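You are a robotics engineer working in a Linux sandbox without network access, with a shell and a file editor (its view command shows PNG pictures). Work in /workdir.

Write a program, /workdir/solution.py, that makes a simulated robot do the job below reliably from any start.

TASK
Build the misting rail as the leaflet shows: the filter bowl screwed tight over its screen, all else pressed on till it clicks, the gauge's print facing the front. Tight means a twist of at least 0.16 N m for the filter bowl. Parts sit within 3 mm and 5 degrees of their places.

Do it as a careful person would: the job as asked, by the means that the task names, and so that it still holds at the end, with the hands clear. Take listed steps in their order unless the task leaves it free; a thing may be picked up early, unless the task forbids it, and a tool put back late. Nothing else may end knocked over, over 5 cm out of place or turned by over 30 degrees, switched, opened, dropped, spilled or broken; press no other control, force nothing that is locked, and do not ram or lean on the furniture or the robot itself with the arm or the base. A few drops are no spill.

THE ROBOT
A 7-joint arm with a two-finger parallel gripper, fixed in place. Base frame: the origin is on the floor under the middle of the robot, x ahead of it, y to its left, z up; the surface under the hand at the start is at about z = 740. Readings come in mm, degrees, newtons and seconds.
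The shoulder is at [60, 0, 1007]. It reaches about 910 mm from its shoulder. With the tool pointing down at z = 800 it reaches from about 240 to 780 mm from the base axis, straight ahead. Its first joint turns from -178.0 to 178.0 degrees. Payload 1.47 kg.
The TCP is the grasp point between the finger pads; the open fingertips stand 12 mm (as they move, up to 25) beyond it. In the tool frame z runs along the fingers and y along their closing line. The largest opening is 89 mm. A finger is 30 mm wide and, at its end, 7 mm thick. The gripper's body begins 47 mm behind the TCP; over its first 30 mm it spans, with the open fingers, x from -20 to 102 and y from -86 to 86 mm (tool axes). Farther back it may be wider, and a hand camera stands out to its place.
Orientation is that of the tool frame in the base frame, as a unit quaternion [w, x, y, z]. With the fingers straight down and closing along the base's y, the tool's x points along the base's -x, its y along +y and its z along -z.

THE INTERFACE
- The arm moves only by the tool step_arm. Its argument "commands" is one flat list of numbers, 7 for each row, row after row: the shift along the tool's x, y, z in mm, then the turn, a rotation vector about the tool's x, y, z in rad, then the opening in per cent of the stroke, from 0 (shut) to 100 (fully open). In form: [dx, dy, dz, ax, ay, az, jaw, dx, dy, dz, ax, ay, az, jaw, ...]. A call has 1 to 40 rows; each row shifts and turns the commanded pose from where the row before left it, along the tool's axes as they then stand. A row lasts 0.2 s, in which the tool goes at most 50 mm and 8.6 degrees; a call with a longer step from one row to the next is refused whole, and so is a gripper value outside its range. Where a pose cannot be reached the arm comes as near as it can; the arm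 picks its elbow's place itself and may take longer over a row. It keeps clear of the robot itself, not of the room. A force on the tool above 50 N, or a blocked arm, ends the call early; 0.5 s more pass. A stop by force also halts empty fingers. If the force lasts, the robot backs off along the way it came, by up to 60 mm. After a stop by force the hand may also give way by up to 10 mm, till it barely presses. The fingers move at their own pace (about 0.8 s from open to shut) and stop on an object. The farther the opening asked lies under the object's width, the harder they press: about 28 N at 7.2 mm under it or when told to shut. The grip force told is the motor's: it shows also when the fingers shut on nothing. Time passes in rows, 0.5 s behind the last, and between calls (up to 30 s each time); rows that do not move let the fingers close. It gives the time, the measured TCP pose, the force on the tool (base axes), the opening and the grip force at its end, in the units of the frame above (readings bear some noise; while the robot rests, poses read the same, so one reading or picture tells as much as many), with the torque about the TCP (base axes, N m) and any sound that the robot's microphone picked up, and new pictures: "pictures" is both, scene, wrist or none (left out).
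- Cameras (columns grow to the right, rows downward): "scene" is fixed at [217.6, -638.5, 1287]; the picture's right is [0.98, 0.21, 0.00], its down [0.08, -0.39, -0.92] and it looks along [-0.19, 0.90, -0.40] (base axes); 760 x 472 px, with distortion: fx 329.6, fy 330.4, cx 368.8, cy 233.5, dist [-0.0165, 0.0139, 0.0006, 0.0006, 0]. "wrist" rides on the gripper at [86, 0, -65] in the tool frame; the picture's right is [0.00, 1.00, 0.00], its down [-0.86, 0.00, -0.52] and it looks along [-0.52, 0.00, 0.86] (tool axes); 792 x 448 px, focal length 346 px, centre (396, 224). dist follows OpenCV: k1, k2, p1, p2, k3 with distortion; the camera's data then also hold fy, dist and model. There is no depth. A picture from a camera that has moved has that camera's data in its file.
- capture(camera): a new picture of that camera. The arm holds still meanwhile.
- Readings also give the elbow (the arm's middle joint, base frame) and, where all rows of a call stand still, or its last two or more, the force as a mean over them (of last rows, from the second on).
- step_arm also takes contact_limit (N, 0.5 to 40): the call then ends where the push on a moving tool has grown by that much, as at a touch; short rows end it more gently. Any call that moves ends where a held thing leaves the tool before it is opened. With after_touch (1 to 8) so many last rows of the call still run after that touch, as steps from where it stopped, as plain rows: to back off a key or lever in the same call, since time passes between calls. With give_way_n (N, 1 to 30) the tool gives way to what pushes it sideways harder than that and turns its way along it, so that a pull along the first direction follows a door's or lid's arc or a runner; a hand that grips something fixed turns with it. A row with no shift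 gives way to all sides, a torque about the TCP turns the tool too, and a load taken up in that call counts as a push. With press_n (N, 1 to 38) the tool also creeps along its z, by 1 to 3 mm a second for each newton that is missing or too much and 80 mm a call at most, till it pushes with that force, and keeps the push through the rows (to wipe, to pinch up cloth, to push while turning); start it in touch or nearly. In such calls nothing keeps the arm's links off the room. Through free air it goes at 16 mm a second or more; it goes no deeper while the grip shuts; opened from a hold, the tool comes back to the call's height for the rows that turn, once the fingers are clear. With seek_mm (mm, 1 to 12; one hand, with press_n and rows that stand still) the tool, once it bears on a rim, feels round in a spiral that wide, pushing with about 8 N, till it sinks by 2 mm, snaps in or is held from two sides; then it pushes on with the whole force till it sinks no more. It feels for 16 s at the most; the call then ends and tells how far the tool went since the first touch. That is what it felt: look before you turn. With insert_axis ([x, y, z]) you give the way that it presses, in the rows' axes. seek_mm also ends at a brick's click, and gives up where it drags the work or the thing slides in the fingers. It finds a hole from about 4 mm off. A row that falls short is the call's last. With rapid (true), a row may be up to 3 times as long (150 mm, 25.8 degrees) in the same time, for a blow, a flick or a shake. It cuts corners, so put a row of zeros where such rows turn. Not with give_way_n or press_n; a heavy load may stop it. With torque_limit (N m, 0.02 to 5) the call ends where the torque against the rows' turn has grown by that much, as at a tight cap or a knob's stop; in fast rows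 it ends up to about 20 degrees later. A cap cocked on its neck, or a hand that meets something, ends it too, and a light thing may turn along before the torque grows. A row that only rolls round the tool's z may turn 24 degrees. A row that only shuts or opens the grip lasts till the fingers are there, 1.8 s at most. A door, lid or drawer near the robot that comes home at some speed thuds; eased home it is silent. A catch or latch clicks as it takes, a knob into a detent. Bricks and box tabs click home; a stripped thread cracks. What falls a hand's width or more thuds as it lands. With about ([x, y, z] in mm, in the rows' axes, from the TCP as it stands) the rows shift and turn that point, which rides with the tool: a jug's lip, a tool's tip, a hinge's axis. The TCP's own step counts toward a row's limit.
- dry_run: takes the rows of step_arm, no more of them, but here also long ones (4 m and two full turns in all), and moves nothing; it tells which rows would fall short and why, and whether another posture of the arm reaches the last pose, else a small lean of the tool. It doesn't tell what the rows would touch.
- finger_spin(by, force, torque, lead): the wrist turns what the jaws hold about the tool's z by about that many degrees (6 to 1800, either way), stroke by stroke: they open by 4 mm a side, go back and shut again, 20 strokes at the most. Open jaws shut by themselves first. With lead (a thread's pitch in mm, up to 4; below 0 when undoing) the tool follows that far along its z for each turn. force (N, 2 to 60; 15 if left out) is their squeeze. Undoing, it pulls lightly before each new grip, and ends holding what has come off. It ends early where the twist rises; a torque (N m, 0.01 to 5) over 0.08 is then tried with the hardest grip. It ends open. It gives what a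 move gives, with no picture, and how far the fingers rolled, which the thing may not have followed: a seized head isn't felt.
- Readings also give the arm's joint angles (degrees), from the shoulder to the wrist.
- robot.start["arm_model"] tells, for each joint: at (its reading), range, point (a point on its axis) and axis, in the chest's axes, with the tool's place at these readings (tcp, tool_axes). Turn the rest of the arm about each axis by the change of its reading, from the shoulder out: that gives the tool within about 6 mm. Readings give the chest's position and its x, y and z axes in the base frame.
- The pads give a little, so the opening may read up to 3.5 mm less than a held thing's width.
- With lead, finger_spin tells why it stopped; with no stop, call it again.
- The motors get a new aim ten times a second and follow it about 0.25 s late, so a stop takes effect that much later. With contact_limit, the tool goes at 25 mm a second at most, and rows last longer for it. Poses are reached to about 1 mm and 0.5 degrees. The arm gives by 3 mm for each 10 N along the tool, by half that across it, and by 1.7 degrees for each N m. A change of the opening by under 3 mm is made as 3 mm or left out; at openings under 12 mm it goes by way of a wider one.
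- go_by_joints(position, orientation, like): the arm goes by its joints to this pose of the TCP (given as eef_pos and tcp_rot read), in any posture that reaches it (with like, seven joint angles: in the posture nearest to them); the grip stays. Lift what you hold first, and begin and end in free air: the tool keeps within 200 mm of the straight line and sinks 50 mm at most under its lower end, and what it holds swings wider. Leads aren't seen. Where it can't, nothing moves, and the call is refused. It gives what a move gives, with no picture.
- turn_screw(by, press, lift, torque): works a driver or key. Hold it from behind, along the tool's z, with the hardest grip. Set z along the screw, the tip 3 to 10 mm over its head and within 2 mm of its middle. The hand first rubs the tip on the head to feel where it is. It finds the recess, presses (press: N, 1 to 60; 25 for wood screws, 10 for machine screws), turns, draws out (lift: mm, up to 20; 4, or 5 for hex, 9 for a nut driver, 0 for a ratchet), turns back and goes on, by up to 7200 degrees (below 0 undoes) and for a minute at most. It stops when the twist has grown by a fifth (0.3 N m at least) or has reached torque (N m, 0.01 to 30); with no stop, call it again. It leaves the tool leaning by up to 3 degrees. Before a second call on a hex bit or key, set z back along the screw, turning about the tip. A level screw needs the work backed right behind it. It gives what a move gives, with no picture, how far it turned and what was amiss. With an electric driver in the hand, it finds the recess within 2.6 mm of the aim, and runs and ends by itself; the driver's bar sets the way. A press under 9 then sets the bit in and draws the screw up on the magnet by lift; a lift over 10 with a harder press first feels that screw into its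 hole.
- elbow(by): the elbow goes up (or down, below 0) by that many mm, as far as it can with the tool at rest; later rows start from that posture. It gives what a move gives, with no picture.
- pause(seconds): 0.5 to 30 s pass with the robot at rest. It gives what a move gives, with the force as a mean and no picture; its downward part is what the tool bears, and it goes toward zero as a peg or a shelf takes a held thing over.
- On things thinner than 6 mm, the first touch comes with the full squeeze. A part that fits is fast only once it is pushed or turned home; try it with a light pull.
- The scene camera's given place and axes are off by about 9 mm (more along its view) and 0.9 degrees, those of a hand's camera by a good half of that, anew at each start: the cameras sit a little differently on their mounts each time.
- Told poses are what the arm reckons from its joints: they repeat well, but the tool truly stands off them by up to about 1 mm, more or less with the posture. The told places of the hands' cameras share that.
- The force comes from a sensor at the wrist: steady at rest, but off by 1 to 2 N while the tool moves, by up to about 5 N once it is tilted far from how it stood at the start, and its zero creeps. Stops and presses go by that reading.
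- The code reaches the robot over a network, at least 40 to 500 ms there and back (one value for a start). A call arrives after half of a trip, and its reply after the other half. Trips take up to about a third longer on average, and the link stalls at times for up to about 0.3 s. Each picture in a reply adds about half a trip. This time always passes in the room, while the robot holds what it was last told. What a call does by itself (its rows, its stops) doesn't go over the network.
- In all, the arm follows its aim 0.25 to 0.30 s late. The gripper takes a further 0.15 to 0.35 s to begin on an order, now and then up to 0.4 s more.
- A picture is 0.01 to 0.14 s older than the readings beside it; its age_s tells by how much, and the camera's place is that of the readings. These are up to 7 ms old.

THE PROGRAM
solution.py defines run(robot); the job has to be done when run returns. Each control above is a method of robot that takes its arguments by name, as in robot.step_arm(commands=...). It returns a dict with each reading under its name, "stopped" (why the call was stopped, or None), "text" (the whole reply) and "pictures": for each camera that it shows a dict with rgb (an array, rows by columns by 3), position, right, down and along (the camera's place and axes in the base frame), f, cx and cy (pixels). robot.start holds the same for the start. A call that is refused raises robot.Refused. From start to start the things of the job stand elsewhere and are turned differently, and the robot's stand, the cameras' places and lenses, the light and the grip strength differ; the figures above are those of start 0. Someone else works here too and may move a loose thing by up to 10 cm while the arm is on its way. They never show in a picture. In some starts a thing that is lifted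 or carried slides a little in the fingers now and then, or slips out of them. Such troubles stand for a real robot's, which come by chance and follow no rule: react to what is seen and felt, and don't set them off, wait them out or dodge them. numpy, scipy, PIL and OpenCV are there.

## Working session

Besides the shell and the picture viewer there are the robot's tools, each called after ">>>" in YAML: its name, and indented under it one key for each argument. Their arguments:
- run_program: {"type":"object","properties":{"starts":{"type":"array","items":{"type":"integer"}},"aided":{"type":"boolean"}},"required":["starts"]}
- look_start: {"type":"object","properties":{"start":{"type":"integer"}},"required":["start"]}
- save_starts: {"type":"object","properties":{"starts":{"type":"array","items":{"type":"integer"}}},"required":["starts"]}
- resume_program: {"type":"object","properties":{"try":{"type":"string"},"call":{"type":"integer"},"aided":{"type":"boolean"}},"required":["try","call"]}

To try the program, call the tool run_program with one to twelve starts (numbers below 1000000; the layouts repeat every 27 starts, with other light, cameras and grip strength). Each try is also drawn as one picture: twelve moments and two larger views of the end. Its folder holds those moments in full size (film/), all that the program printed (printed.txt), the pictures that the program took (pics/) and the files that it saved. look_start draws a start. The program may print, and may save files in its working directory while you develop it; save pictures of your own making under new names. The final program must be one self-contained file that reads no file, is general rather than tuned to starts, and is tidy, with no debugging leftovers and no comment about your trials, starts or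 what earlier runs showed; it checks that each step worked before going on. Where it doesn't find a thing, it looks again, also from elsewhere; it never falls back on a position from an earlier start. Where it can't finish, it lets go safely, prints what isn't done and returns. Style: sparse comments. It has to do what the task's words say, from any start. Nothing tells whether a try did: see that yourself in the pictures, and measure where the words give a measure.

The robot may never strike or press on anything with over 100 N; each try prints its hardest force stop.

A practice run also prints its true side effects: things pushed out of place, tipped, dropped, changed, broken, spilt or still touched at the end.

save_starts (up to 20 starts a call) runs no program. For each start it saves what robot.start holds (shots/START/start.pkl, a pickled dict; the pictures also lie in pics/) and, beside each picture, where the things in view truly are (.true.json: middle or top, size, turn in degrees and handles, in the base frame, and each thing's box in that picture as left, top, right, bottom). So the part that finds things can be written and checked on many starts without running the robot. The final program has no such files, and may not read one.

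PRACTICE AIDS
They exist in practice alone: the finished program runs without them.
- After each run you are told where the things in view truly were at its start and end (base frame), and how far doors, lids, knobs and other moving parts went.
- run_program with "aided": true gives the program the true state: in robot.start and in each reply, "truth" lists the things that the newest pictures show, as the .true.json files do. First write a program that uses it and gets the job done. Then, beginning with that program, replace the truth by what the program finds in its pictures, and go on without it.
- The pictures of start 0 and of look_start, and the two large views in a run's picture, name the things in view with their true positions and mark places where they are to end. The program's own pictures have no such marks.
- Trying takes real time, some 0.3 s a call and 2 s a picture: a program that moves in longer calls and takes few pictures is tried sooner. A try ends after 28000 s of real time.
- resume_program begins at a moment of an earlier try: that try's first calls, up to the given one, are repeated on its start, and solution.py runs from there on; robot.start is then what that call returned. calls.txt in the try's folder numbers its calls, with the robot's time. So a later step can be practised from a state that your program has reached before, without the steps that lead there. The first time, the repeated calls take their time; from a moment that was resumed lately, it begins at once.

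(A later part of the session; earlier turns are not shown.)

>>> run_program:
  starts: [369,370,371,372,373,374]

```text
start 369: the program ran to its end; ended at 1720 s after 838 calls; force stops 0; side effects: mr nozzle on the floor; picture: runs/080_start369/film.png
truly, at the start (base frame, mm): mist manifold middle [622.0, 249.0, 768.0], turned -85.0 degrees; filter screen middle [583.0, 540.0, 757.0], turned -96.0 degrees; filter bowl middle [559.0, 477.0, 759.0], turned -47.0 degrees; valve wheel middle [434.0, 476.0, 753.0], turned -29.0 degrees; pressure gauge middle [447.0, 334.0, 755.0], turned 137.0 degrees; long riser middle [419.0, 255.0, 808.0], turned -87.0 degrees; blue nozzle middle [423.0, -10.0, 750.0], turned -170.0 degrees; short riser middle [426.0, 123.0, 788.0], turned -87.0 degrees; orange nozzle middle [530.0, 8.0, 750.0], turned -64.0 degrees; short riser middle [423.0, 167.0, 788.0], turned -87.0 degrees; orange nozzle middle [341.0, 143.0, 750.0], turned -89.0 degrees; long riser middle [421.0, 211.0, 808.0], turned -87.0 degrees; blue nozzle middle [469.0, 39.0, 750.0], turned 112.0 degrees; peg strip middle [422.0, 189.0, 753.0], turned -87.0 degrees; blue seedling pot middle [428.0, 660.0, 787.0], turned 9.0 degrees
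truly, at the end (base frame, mm): mist manifold middle [622.0, 249.0, 768.0], turned -85.0 degrees; filter screen middle [610.0, 380.0, 801.0], turned -99.0 degrees; filter bowl middle [611.0, 381.0, 804.0], turned 14.0 degrees; valve wheel middle [615.0, 326.0, 789.0], turned -146.0 degrees; pressure gauge middle [620.0, 271.0, 791.0], turned -85.0 degrees; long riser middle [635.0, 96.0, 830.0], turned -112.0 degrees; blue nozzle middle [423.0, -10.0, 750.0], turned -170.0 degrees; short riser middle [628.0, 179.0, 810.0], turned -91.0 degrees; orange nozzle middle [628.0, 179.0, 845.0], turned 141.0 degrees; short riser middle [631.0, 138.0, 810.0], turned -103.0 degrees; long riser middle [624.0, 221.0, 830.0], turned -114.0 degrees; blue nozzle middle [469.0, 39.0, 750.0], turned 112.0 degrees
Setback: the filter screen is not where it was seen.
Setback: TEST dropped the filter bowl at [530. 434. 847.].
Setback: TEST dropped the valve wheel at [601. 316. 898.].
Setback: TEST dropped the short riser at [456. 160. 881.].
Setback: TEST dropped the long riser at [437. 214. 915.].
Setback: TEST dropped the orange nozzle at [596.  63. 927.].
Setback: TEST dropped the orange nozzle at [411. 172. 869.].
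Setback: the orange nozzle was not found.
Setback: the orange nozzle was not found.
Setback: the orange nozzle was not found.
Setback: the orange nozzle was not found.
Setback: TEST gives up.
Not done: fitting the orange nozzle, fitting the blue nozzle, fitting the blue nozzle

start 370: the program ran to its end; ended at 1037 s after 461 calls; force stops 0; side effects: none; picture: runs/080_start370/film.png
truly, at the start (base frame, mm): mist manifold middle [473.0, 256.0, 768.0], turned 56.0 degrees; filter screen middle [56.0, 647.0, 757.0], turned -62.0 degrees; filter bowl middle [164.0, 792.0, 767.0], turned -41.0 degrees; valve wheel middle [81.0, 798.0, 753.0], turned -42.0 degrees; pressure gauge middle [112.0, 575.0, 755.0], turned -130.0 degrees; long riser middle [127.0, 460.0, 808.0], turned -38.0 degrees; blue nozzle middle [301.0, 397.0, 750.0], turned -30.0 degrees; short riser middle [231.0, 378.0, 788.0], turned -38.0 degrees; orange nozzle middle [100.0, 401.0, 750.0], turned -167.0 degrees; short riser middle [196.0, 405.0, 788.0], turned -38.0 degrees; orange nozzle middle [341.0, 332.0, 750.0], turned 176.0 degrees; long riser middle [161.0, 433.0, 808.0], turned -38.0 degrees; blue nozzle middle [144.0, 296.0, 750.0], turned -150.0 degrees; peg strip middle [179.0, 419.0, 753.0], turned -38.0 degrees; misting rail leaflet middle [386.0, 607.0, 873.0], turned -43.0 degrees
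truly, at the end (base frame, mm): mist manifold middle [473.0, 256.0, 768.0], turned 56.0 degrees; filter screen middle [398.0, 146.0, 801.0], turned -118.0 degrees; filter bowl middle [-131.0, 781.0, 759.0], turned -108.0 degrees; valve wheel middle [81.0, 798.0, 753.0], turned -42.0 degrees; pressure gauge middle [112.0, 575.0, 755.0], turned -130.0 degrees; long riser middle [127.0, 460.0, 808.0], turned -38.0 degrees; blue nozzle middle [301.0, 397.0, 750.0], turned -30.0 degrees; short riser middle [231.0, 378.0, 788.0], turned -38.0 degrees; orange nozzle middle [100.0, 401.0, 750.0], turned -167.0 degrees; short riser middle [196.0, 405.0, 788.0], turned -38.0 degrees; orange nozzle middle [341.0, 332.0, 750.0], turned 176.0 degrees; long riser middle [161.0, 433.0, 808.0], turned -38.0 degrees; blue nozzle middle [144.0, 296.0, 750.0], turned -150.0 degrees
Setback: TEST dropped the filter bowl at [ 172.  696. 1018.].
Setback: the filter bowl is not where it was seen.
Setback: the filter bowl was not found.
Setback: the filter bowl was not found.
Setback: the filter bowl was not found.
Setback: TEST gives up.
Not done: fitting the filter bowl, fitting the valve wheel, fitting the pressure gauge, fitting the short riser, fitting the short riser, fitting the long riser, fitting the long riser, fitting the orange nozzle, fitting the orange nozzle, fitting the blue nozzle, fitting the blue nozzle, seeing that the gauge's print faces the front

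start 371: the program ran to its end; ended at 2658 s after 1242 calls; force stops 0; side effects: none; picture: runs/080_start371/film.png
truly, at the start (base frame, mm): mist manifold middle [646.0, 283.0, 768.0], turned -96.0 degrees; filter screen middle [494.0, 547.0, 757.0], turned 74.0 degrees; filter bowl middle [627.0, 640.0, 759.0], turned 55.0 degrees; valve wheel middle [401.0, 399.0, 753.0], turned 125.0 degrees; pressure gauge middle [429.0, 510.0, 755.0], turned -71.0 degrees; long riser middle [472.0, 383.0, 808.0], turned -92.0 degrees; blue nozzle middle [487.0, 480.0, 750.0], turned 163.0 degrees; short riser middle [468.0, 251.0, 788.0], turned -92.0 degrees; orange nozzle middle [544.0, 276.0, 750.0], turned 130.0 degrees; short riser middle [469.0, 295.0, 788.0], turned -92.0 degrees; orange nozzle middle [446.0, 186.0, 750.0], turned -172.0 degrees; long riser middle [471.0, 339.0, 808.0], turned -92.0 degrees; blue nozzle middle [384.0, 216.0, 750.0], turned 168.0 degrees; peg strip middle [470.0, 317.0, 753.0], turned -92.0 degrees
truly, at the end (base frame, mm): mist manifold middle [606.0, 283.0, 768.0], turned -96.0 degrees; filter screen middle [619.0, 414.0, 801.0], turned 51.0 degrees; filter bowl middle [620.0, 414.0, 804.0], turned -4.0 degrees; valve wheel middle [614.0, 360.0, 789.0], turned 160.0 degrees; pressure gauge middle [609.0, 305.0, 791.0], turned -96.0 degrees; long riser middle [590.0, 130.0, 830.0], turned -94.0 degrees; blue nozzle middle [487.0, 480.0, 750.0], turned 163.0 degrees; short riser middle [599.0, 213.0, 810.0], turned -108.0 degrees; orange nozzle middle [599.0, 213.0, 845.0], turned -172.0 degrees; short riser middle [595.0, 172.0, 810.0], turned -99.0 degrees; orange nozzle middle [600.0, 214.0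, 869.0], turned 140.0 degrees; long riser middle [603.0, 255.0, 830.0], turned -108.0 degrees; blue nozzle middle [384.0, 216.0, 750.0], turned 168.0 degrees
Setback: TEST dropped the filter bowl at [547. 547. 860.].
Setback: TEST dropped the pressure gauge at [536. 418. 885.].
Setback: the long riser does not let the fingers round it.
Setback: TEST dropped the short riser at [561. 230. 889.].
Setback: TEST dropped the long riser at [585. 129. 960.].
Setback: TEST dropped the orange nozzle at [569. 209. 902.].
Setback: the place on the manifold cannot be seen.
Setback: the orange nozzle was not found.
Setback: the orange nozzle was not found.
Setback: the orange nozzle was not found.
Setback: the orange nozzle was not found.
Setback: the orange nozzle was not found.
Setback: TEST gives up.
Not done: fitting the orange nozzle, fitting the blue nozzle, fitting the blue nozzle

start 372: the program ran to its end; ended at 1907 s after 1014 calls; force stops 0; side effects: none; picture: runs/080_start372/film.png
truly, at the start (base frame, mm): mist manifold middle [622.0, 329.0, 768.0], turned -90.0 degrees; filter screen middle [654.0, 550.0, 757.0], turned -155.0 degrees; filter bowl middle [718.0, 559.0, 759.0], turned -9.0 degrees; valve wheel middle [478.0, 489.0, 753.0], turned 112.0 degrees; pressure gauge middle [493.0, 562.0, 755.0], turned -139.0 degrees; long riser middle [526.0, 415.0, 808.0], turned -99.0 degrees; blue nozzle middle [701.0, 214.0, 750.0], turned 149.0 degrees; short riser middle [506.0, 285.0, 788.0], turned -99.0 degrees; orange nozzle middle [412.0, 151.0, 750.0], turned -101.0 degrees; short riser middle [512.0, 328.0, 788.0], turned -99.0 degrees; orange nozzle middle [443.0, 49.0, 750.0], turned -135.0 degrees; long riser middle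 [519.0, 372.0, 808.0], turned -99.0 degrees; blue nozzle middle [449.0, 316.0, 750.0], turned -106.0 degrees
truly, at the end (base frame, mm): mist manifold middle [606.0, 306.0, 768.0], turned -89.0 degrees; filter screen middle [604.0, 437.0, 801.0], turned -81.0 degrees; filter bowl middle [604.0, 438.0, 804.0], turned -165.0 degrees; valve wheel middle [605.0, 383.0, 789.0], turned -9.0 degrees; pressure gauge middle [605.0, 328.0, 791.0], turned -90.0 degrees; long riser middle [607.0, 152.0, 830.0], turned -119.0 degrees; blue nozzle middle [606.0, 278.0, 885.0], turned 173.0 degrees; short riser middle [606.0, 236.0, 810.0], turned -109.0 degrees; orange nozzle middle [606.0, 236.0, 845.0], turned -102.0 degrees; short riser middle [607.0, 194.0, 810.0], turned -162.0 degrees; orange nozzle middle [607.0, 194.0, 845.0], turned -90.0 degrees; long riser middle [606.0, 278.0, 830.0], turned -96.0 degrees; blue nozzle middle [607.0, 152.0, 885.0], turned 50.0 degrees
Setback: TEST dropped the filter screen at [610. 436. 931.].
Setback: TEST dropped the pressure gauge at [534. 496. 914.].
Setback: TEST dropped the short riser at [560. 165. 942.].
Setback: TEST dropped the orange nozzle at [523. 122. 855.].
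Setback: TEST dropped the blue nozzle at [438. 327. 858.].
Setback: TEST dropped the blue nozzle at [541. 439. 884.].
The misting rail is built.

start 373: the program ran to its end; ended at 1082 s after 472 calls; force stops 0; side effects: none; picture: runs/080_start373/film.png
truly, at the start (base frame, mm): mist manifold middle [676.0, 333.0, 768.0], turned -89.0 degrees; filter screen middle [551.0, 447.0, 757.0], turned 15.0 degrees; valve wheel middle [444.0, 190.0, 753.0], turned 109.0 degrees; pressure gauge middle [564.0, 504.0, 755.0], turned -23.0 degrees; long riser middle [538.0, 369.0, 808.0], turned -92.0 degrees; blue nozzle middle [484.0, 75.0, 750.0], turned -151.0 degrees; short riser middle [533.0, 238.0, 788.0], turned -92.0 degrees; orange nozzle middle [608.0, 21.0, 750.0], turned -13.0 degrees; short riser middle [535.0, 282.0, 788.0], turned -92.0 degrees; orange nozzle middle [593.0, 179.0, 750.0], turned 59.0 degrees; long riser middle [536.0, 326.0, 808.0], turned -92.0 degrees; blue nozzle middle [615.0, 105.0, 750.0], turned 109.0 degrees; pale slat middle [673.0, -295.0, 747.0], turned 1.0 degrees
truly, at the end (base frame, mm): mist manifold middle [628.0, 282.0, 768.0], turned -90.0 degrees; filter screen middle [628.0, 413.0, 801.0], turned -3.0 degrees; filter bowl middle [629.0, 414.0, 804.0], turned -21.0 degrees; valve wheel middle [628.0, 359.0, 789.0], turned 139.0 degrees; pressure gauge middle [705.0, 227.0, 755.0], turned -158.0 degrees; long riser middle [538.0, 369.0, 808.0], turned -92.0 degrees; blue nozzle middle [484.0, 75.0, 750.0], turned -151.0 degrees; short riser middle [533.0, 238.0, 788.0], turned -92.0 degrees; orange nozzle middle [608.0, 21.0, 750.0], turned -13.0 degrees; short riser middle [535.0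, 282.0, 788.0], turned -92.0 degrees; orange nozzle middle [531.0, 140.0, 750.0], turned -44.0 degrees; long riser middle [536.0, 326.0, 808.0], turned -92.0 degrees; blue nozzle middle [547.0, 68.0, 750.0], turned -135.0 degrees
Setback: TEST dropped the filter screen at [631. 414. 870.].
Setback: TEST dropped the pressure gauge at [622. 294. 881.].
Setback: the pressure gauge had to be dragged clear.
Setback: the pressure gauge had to be dragged clear.
Setback: the pressure gauge had to be dragged clear.
Setback: the pressure gauge is not where it was seen.
Setback: TEST gives up.
Not done: fitting the pressure gauge, fitting the short riser, fitting the short riser, fitting the long riser, fitting the long riser, fitting the orange nozzle, fitting the orange nozzle, fitting the blue nozzle, fitting the blue nozzle, seeing that the gauge's print faces the front

start 374: the program ran to its end; ended at 1628 s after 781 calls; force stops 0; side effects: none; picture: runs/080_start374/film.png
truly, at the start (base frame, mm): mist manifold middle [672.0, 54.0, 768.0], turned -87.0 degrees; filter screen middle [622.0, 434.0, 757.0], turned -59.0 degrees; filter bowl middle [690.0, 573.0, 759.0], turned -72.0 degrees; valve wheel middle [679.0, 449.0, 753.0], turned 152.0 degrees; pressure gauge middle [429.0, 419.0, 755.0], turned -126.0 degrees; long riser middle [456.0, 169.0, 808.0], turned -75.0 degrees; blue nozzle middle [582.0, 235.0, 750.0], turned -155.0 degrees; short riser middle [491.0, 41.0, 788.0], turned -75.0 degrees; orange nozzle middle [585.0, 162.0, 750.0], turned -85.0 degrees; short riser middle [480.0, 84.0, 788.0], turned -75.0 degrees; orange nozzle middle [581.0, 356.0, 750.0], turned -123.0 degrees; long riser middle [468.0, 126.0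, 808.0], turned -75.0 degrees; blue nozzle middle [527.0, 302.0, 750.0], turned -162.0 degrees; peg strip middle [474.0, 105.0, 753.0], turned -75.0 degrees; pale slat middle [623.0, -345.0, 747.0], turned 1.0 degrees
truly, at the end (base frame, mm): mist manifold middle [671.0, 54.0, 768.0], turned -87.0 degrees; filter screen middle [663.0, 187.0, 801.0], turned -121.0 degrees; filter bowl middle [664.0, 186.0, 804.0], turned -78.0 degrees; valve wheel middle [667.0, 131.0, 789.0], turned 175.0 degrees; pressure gauge middle [670.0, 76.0, 791.0], turned -87.0 degrees; long riser middle [673.0, 26.0, 830.0], turned -90.0 degrees; blue nozzle middle [679.0, -99.0, 885.0], turned -112.0 degrees; short riser middle [675.0, -15.0, 810.0], turned -82.0 degrees; orange nozzle middle [677.0, -57.0, 845.0], turned 150.0 degrees; short riser middle [677.0, -57.0, 810.0], turned -16.0 degrees; orange nozzle middle [675.0, -15.0, 845.0], turned 39.0 degrees; long riser middle [679.0, -99.0, 830.0], turned -100.0 degrees; blue nozzle middle [673.0, 26.0, 885.0], turned 172.0 degrees
Setback: TEST dropped the filter screen at [666. 282. 854.].
Setback: TEST dropped the filter bowl at [591. 358. 839.].
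Setback: TEST dropped the pressure gauge at [465. 385. 836.].
Setback: TEST dropped the short riser at [499.  73. 876.].
Setback: the orange nozzle is not where it was seen.
The misting rail is built.
```

```bash
cd /workdir && awk '/TEST dropped the filter bowl/{f=1} f' runs/080_start370/log.txt | grep -v "adopt\|refusal" | cut -c1-190 | head -40; grep -B8 "TEST dropped the filter bowl" runs/080_start370/log.txt | cut -c1-200; echo; awk '/TEST dropped the pressure/{f=1} f' runs/080_start373/log.txt | grep -v "adopt\|refusal" | cut -c1-190 | head -50
```

```text
>>> Setback: TEST dropped the filter bowl at [ 172.  696. 1018.].
[237] examine (filter bowl@[286.4 610.9 759.3]/[-0.73, -0.68, 0.0] 0.26) -> (0.33 filter bowl@[303.6 591.1 759.3]/[-0.75, -0.66, 0.0]) #29 3s
[282] examine (filter bowl@[-104.4  771.7  759.3]/[-0.95, 0.32, 0.0] 0.41) -> (0.41 filter bowl@[-104.4  771.7  759.3]/[-0.95, 0.32, 0.0]) #42 
[282] plan (filter bowl@[-104.4  771.7  759.3]/[-0.95, 0.32, 0.0] filter bowl@[399.3 146.8 777. ] ()) -> (hold(skew 135,w54,c5.0) . . filter bowl@[184.9 559.1 759.3]/[0.71, -0.71, 0.0])  
[305] sight  -> (0.00 None) #43 
>>> Setback: the filter bowl is not where it was seen.
[324] examine (filter bowl@[-104.2  772.   759.3]/[-0.95, 0.31, 0.0] 0.32) -> (0.32 filter bowl@[-104.2  772.   759.3]/[-0.95, 0.31, 0.0]) #46 
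[324] examine (filter bowl@[-104.1  772.   759.3]/[-0.95, 0.31, 0.0] 0.27) -> (0.27 filter bowl@[-104.1  772.   759.3]/[-0.95, 0.31, 0.0]) #46 
[489] examine (filter bowl@[-168.6  572.6  759.3]/[0.7, 0.71, 0.0] 0.37) -> (0.12 filter bowl@[-158.5  584.3  759.3]/[-0.71, -0.7, 0.0]) #76 2s
[506] examine (filter bowl@[529.  385.4 779.1]/[-0.83, 0.56, 0.06] 0.36) -> (0.30 filter bowl@[528.1 387.1 778.7]/[-0.83, 0.55, -0.03]) #79 3s
[523] examine (filter bowl@[-194.2  598.   759.3]/[0.7, 0.71, 0.0] 0.35) -> (0.16 filter bowl@[-190.5  592.7  794. ]/[0.0, 0.0, -1.0]) #82 
[536] examine (filter bowl@[-26.2 451.3 759.3]/[-0.73, -0.68, 0.0] 0.29) -> (0.20 filter bowl@[-34.1 456.9 759.3]/[-0.71, -0.71, 0.0]) #85 
>>> Setback: the filter bowl was not found.
[654] examine (filter bowl@[525.6 377.8 762. ]/[-0.81, 0.53, 0.25] 0.29) -> (0.30 filter bowl@[533.7 394.8 759.3]/[-0.81, 0.59, 0.0]) #104 2s
[741] examine (filter bowl@[-205.9  610.   759.3]/[0.71, 0.71, 0.0] 0.34) -> (0.12 filter bowl@[-172.7  598.6  759.3]/[-0.67, -0.74, 0.0]) #121 3s
[760] examine (filter bowl@[478.9 423.7 760. ]/[0.81, -0.58, -0.04] 0.32) -> (0.33 filter bowl@[527.  382.4 759.3]/[-0.81, 0.59, 0.0]) #124 
[774] examine (filter bowl@[-168.6  572.8  759.3]/[0.71, 0.71, 0.0] 0.30) -> (0.07 filter bowl@[-142.4  579.5  759.3]/[-0.71, -0.7, 0.0]) #127 
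[786] examine (filter bowl@[-110.3  514.6  759.3]/[0.71, 0.7, 0.0] 0.30) -> (0.11 filter bowl@[-82.3 506.9 759.3]/[-0.76, -0.65, 0.0]) #130 
>>> Setback: the filter bowl was not found.
[967] examine (filter bowl@[-179.2  583.2  759.3]/[0.7, 0.71, 0.0] 0.37) -> (0.20 filter bowl@[-188.8  594.3  759.3]/[0.7, 0.71, 0.0]) #163 3s
[980] examine (filter bowl@[-137.7  542.1  759.3]/[0.71, 0.7, 0.0] 0.27) -> (0.11 filter bowl@[-115.4  537.7  759.3]/[-0.53, -0.85, 0.0]) #166 
[992] examine (filter bowl@[-115.6  520.   759.3]/[0.71, 0.7, 0.0] 0.25) -> (0.09 filter bowl@[-98.8 520.8 759.3]/[-0.52, -0.85, 0.0]) #169 
[1004] examine (filter bowl@[-26.5 451.6 759.3]/[-0.72, -0.69, 0.0] 0.24) -> (0.16 filter bowl@[-67.9 423.3 759.3]/[0.76, 0.65, 0.0]) #172 
>>> Setback: the filter bowl was not found.
>>> Setback: TEST gives up.
>>> Not done: fitting the filter bowl, fitting the valve wheel, fitting the pressure gauge, fitting the short riser, fitting the short riser, fitting the long riser, fitting the long riser, 
[1037] END done 1 cpu 386
[143]   bear 5: moved [ 0.2  0.  -0.1] F [-0.3  0.2  5.9] 5s
[143]   press from depth allowance 4.3
[151]   bear 9: moved [-0.3  0.   0. ] F [-0.6 -1.5  9.8] 8s
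[154]   LANDED filter screen lean -0 err x 1.2 y 0.1 z 0.4
[154]   bear 0.5: moved [0. 0. 0.] F [0.7 0.7 0.4] 0s
[158] plan (filter bowl@[163.5 791.4 740. ] filter bowl@[399.3 146.8 777. ] ()) -> (hold(45,w38,c0.9) . . filter bowl@[204. 540. 740.])  
[170] sight  -> (0.59 filter bowl@[163.7 792.3 740. ]) #23 
[181]   shut 37.1
>>> Setback: TEST dropped the filter bowl at [ 172.  696. 1018.].

>>> Setback: TEST dropped the pressure gauge at [622. 294. 881.].
[752] examine (pressure gauge@[715.  434.4 770. ]/[0.0, 0.0, -1.0] 0.74) -> (0.63 pressure gauge@[714.6 434.2 770. ]/[0.0, 0.0, -1.0]) #54 4s
[752] plan (pressure gauge@[714.6 434.2 770. ]/[0.0, 0.0, -1.0] pressure gauge@[628.9 303.8 776. ] ()) -> None  12s
[752] plan (pressure gauge@[714.6 434.2 770. ]/[0.0, 0.0, -1.0] pressure gauge@[628.9 303.8 776. ] ()) -> None  20s
[752] plan_drag (pressure gauge@[714.6 434.2 770. ]/[0.0, 0.0, -1.0]) -> (. ([716.7 434.8 795.2] .) [ 11.6 -43.5   0. ])  4s
[790]   feel True left [ 0.2 -0.1 10.2] F [0.1 0.3 0.4]
[790] touch ([716.7 434.8 795.2] .) -> [ 0.   0.2 -0.1]  
[792]   bear 4: moved [0.4 0.2 0. ] F [-0.9 -0.7  3.4] 1s
>>> Setback: the pressure gauge had to be dragged clear.
[850] examine (pressure gauge@[726.1 393.2 770. ]/[0.0, 0.0, -1.0] 0.70) -> (0.68 pressure gauge@[726.  392.7 770. ]/[0.0, 0.0, -1.0]) #60 5s
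[850] plan (pressure gauge@[726.  392.7 770. ]/[0.0, 0.0, -1.0] pressure gauge@[628.9 303.8 776. ] ()) -> None  13s
[850] plan (pressure gauge@[726.  392.7 770. ]/[0.0, 0.0, -1.0] pressure gauge@[628.9 303.8 776. ] ()) -> None  21s
[850] plan_drag (pressure gauge@[726.  392.7 770. ]/[0.0, 0.0, -1.0]) -> (. ([726.  392.6 795.3] .) [-11.6 -43.5   0. ])  5s
[896]   feel True left [ 0.3 -0.6 10.8] F [0.1 0.2 0.4]
[896] touch ([726.  392.6 795.3] .) -> [ 0.2  0.4 -0.1]  
[897]   bear 4: moved [0.3 0.1 0. ] F [-1.2 -0.8  3.6] 1s
>>> Setback: the pressure gauge had to be dragged clear.
[951] examine (pressure gauge@[714.9 352.3 770. ]/[0.0, 0.0, -1.0] 0.70) -> (0.72 pressure gauge@[714.9 352.  770. ]/[0.0, 0.0, -1.0]) #66 4s
[951] plan (pressure gauge@[714.9 352.  770. ]/[0.0, 0.0, -1.0] pressure gauge@[628.9 303.8 776. ] ()) -> None  12s
[951] plan (pressure gauge@[714.9 352.  770. ]/[0.0, 0.0, -1.0] pressure gauge@[628.9 303.8 776. ] ()) -> None  19s
[951] plan_drag (pressure gauge@[714.9 352.  770. ]/[0.0, 0.0, -1.0]) -> (. ([714.9 351.9 795.3] .) [ -0. -45.   0.])  4s
[995]   feel True left [ 0.3  0.5 10.5] F [ 0.3  0.6 -0.1]
[995] touch ([714.9 351.9 795.3] .) -> [ 0.5  0.4 -0.1]  
[996]   bear 4: moved [0.3 0.2 0. ] F [-1.5 -0.4  3.3] 1s
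>>> Setback: the pressure gauge had to be dragged clear.
[1048] examine (pressure gauge@[714.4 306.9 770. ]/[0.0, 0.0, -1.0] 0.62) -> (0.71 pressure gauge@[714.5 306.2 770. ]/[0.0, 0.0, -1.0]) #72 4s
[1048] plan (pressure gauge@[714.5 306.2 770. ]/[0.0, 0.0, -1.0] pressure gauge@[628.9 303.8 776. ] ()) -> (hold(150,w40,c3.4) . . pressure gauge@[445.4 190.6 760. ]/[0.71, -0.71, 0.0])  8s
[1070] sight  -> (0.00 None) #73 
>>> Setback: the pressure gauge is not where it was seen.
>>> Setback: TEST gives up.
>>> Not done: fitting the pressure gauge, fitting the short riser, fitting the short riser, fitting the long riser, fitting the long riser, fitting the orange nozzle, fitting the orange nozz
[1082] END done 3 cpu 205
```

```bash
cd /workdir && awk '/TEST dropped the orange/{f=1} f' runs/080_start371/log.txt | grep -v "adopt\|refusal" | cut -c1-190 | head -48
```

```text
>>> Setback: TEST dropped the orange nozzle at [569. 209. 902.].
[1465] examine (orange nozzle@[653.6 148.5 760.7]/[0.7, 0.18, -0.69] 0.30) -> (0.00 None) #99 
[1496] examine (orange nozzle@[653.4 277.8 760.7]/[-0.05, 0.72, -0.69] 0.30) -> (0.00 None) #102 
[1594] plan (orange nozzle@[461.7 185.9 750. ]/[-0.99, -0.14, 0.0] orange nozzle@[599.8 213.3 831. ] ()) -> (hold(75,w20,c1.1) . . None)  6s
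[1613] sight  -> (0.75 orange nozzle@[460.1 187.2 750. ]/[-0.99, -0.14, 0.0]) #130 
[1626]   shut 20.0
[1649]   held #131 n1 m0.50 dmid(tool) [-0.2 -0.  -0.2] tip -0.0
[1653]   held #132 n1 m0.50 dmid(tool) [0.1 0.2 0.1] tip -0.0
[1657]   held #133 n1 m0.56 dmid(tool) [-0.2 -0.1 -0.2] tip -0.0
>>> Setback: the place on the manifold cannot be seen.
[1663]   feel False left [-0.5 -0.1 -0.3] F [ 2. -1. -2.]
[1670]   held #134 n1 m0.45 dmid(tool) [ 0.5 -0.1  0.6] tip 0.0
[1680]   feel True left [-0.6  0.4  4.8] F [0.9 0.2 0.7]
[1680]   bear 0.5: moved [0. 0. 0.] F [ 0.3 -0.1  0.3] 0s
[1685] set_down  -> None orange nozzle@[386.  362.1 750. ]/[0.71, 0.71, 0.0] 
[1685] put_back () -> None  
[1694] locate_rail () -> None [606.6 279.8 264. ] 
[1740] examine (orange nozzle@[612.4 261.5 796.3]/[0.26, 0.61, -0.75] 0.26) -> (0.00 None) #142 
[1838] plan (orange nozzle@[386.  362.1 750. ]/[0.71, 0.71, 0.0] orange nozzle@[599.6 213.1 831. ] ()) -> (hold(60,w20,c1.6) . . None)  7s
[1858] sight  -> (0.67 orange nozzle@[383.4 367.3 750. ]/[0.69, 0.73, 0.0]) #170 
[1858] plan (orange nozzle@[383.4 367.3 750. ]/[0.69, 0.73, 0.0] orange nozzle@[599.6 213.1 831. ] ()) -> (hold(60,w20,c1.6) . . None)  7s
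[1868] sight  -> (0.69 orange nozzle@[383.5 367.2 750. ]/[0.69, 0.72, 0.0]) #171 
[1880]   shut 19.7
[1889]   held #172 n1 m0.60 dmid(tool) [-0.4 -0.5 -0.3] tip -0.0
[1893]   held #173 n1 m0.58 dmid(tool) [-0.2  0.2 -0.2] tip -0.0
[1896]   held #174 n1 m0.63 dmid(tool) [ 0.2 -0.   0.1] tip -0.0
[1900]   held #175 n1 m0.59 dmid(tool) [-0.1 -0.3 -0.1] tip -0.0
[1900] sight_support  -> [0. 0. 0.]  2s
[1903]    ! snap None
[1909]   feel True left [-0.2 -0.2 23.2] F [ 0.8 -2.1 -0.1]
[1919]   bear 5: moved [-0.4 -0.2 -1.1] F [-2.1 -1.1  4.8] 10s
[1921]   feel False left [-0.2 -0.2 -3.9] F [ 2.5 -2.1 21.1]
[1929]   feel True left [ 0.2  0.4 29.7] F [ 3.  -0.6 -0.5]
[1936]   bear 5: moved [-3.9 -0.6 -1.3] F [-1.   0.   4.3] 7s
[1938]   bear 0: moved [-0.5 -0.3  0.4] F [-0.7  0.3 -0.4] 2s
[1943] caught  -> False z 851.1 
[1946]   feel False left [-0.8 -0.2 -3.1] F [ 7.9  0.9 -1.4]
[1953]   feel True left [ 0.5  0.1 29.4] F [-2.6 -0.4  0.5]
[1955]   bear 5: moved [ 0.   0.1 -0.1] F [-1.3 -0.9  5.7] 2s
[1957]   feel False left [-0.1 -0.2 -3.9] F [-0.7  0.2 -3. ]
[1965]   feel True left [ 0.1  0.3 29.5] F [ 1.4 -1.6 -1.9]
[1968]   bear 5: moved [ 0.   0.4 -1.6] F [-2.4 -0.6  5.4] 3s
[1969]   bear 0: moved [-1.7  0.   0.6] F [ 0.4  1.2 -0.7] 2s
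[1977] caught  -> True z 854.5 
[1977]   LANDED orange nozzle lean 60 err x 1.5 y -0.5 z 23.5
[1977]   bear 0.5: moved [0. 0. 0.] F [ 0.   0.5 -0.2] 0s
>>> Setback: the orange nozzle was not found.
[2160] examine (orange nozzle@[614.1 272.7 802.6]/[0.21, 0.55, -0.81] 0.27) -> (-0.03 None) #211 
```

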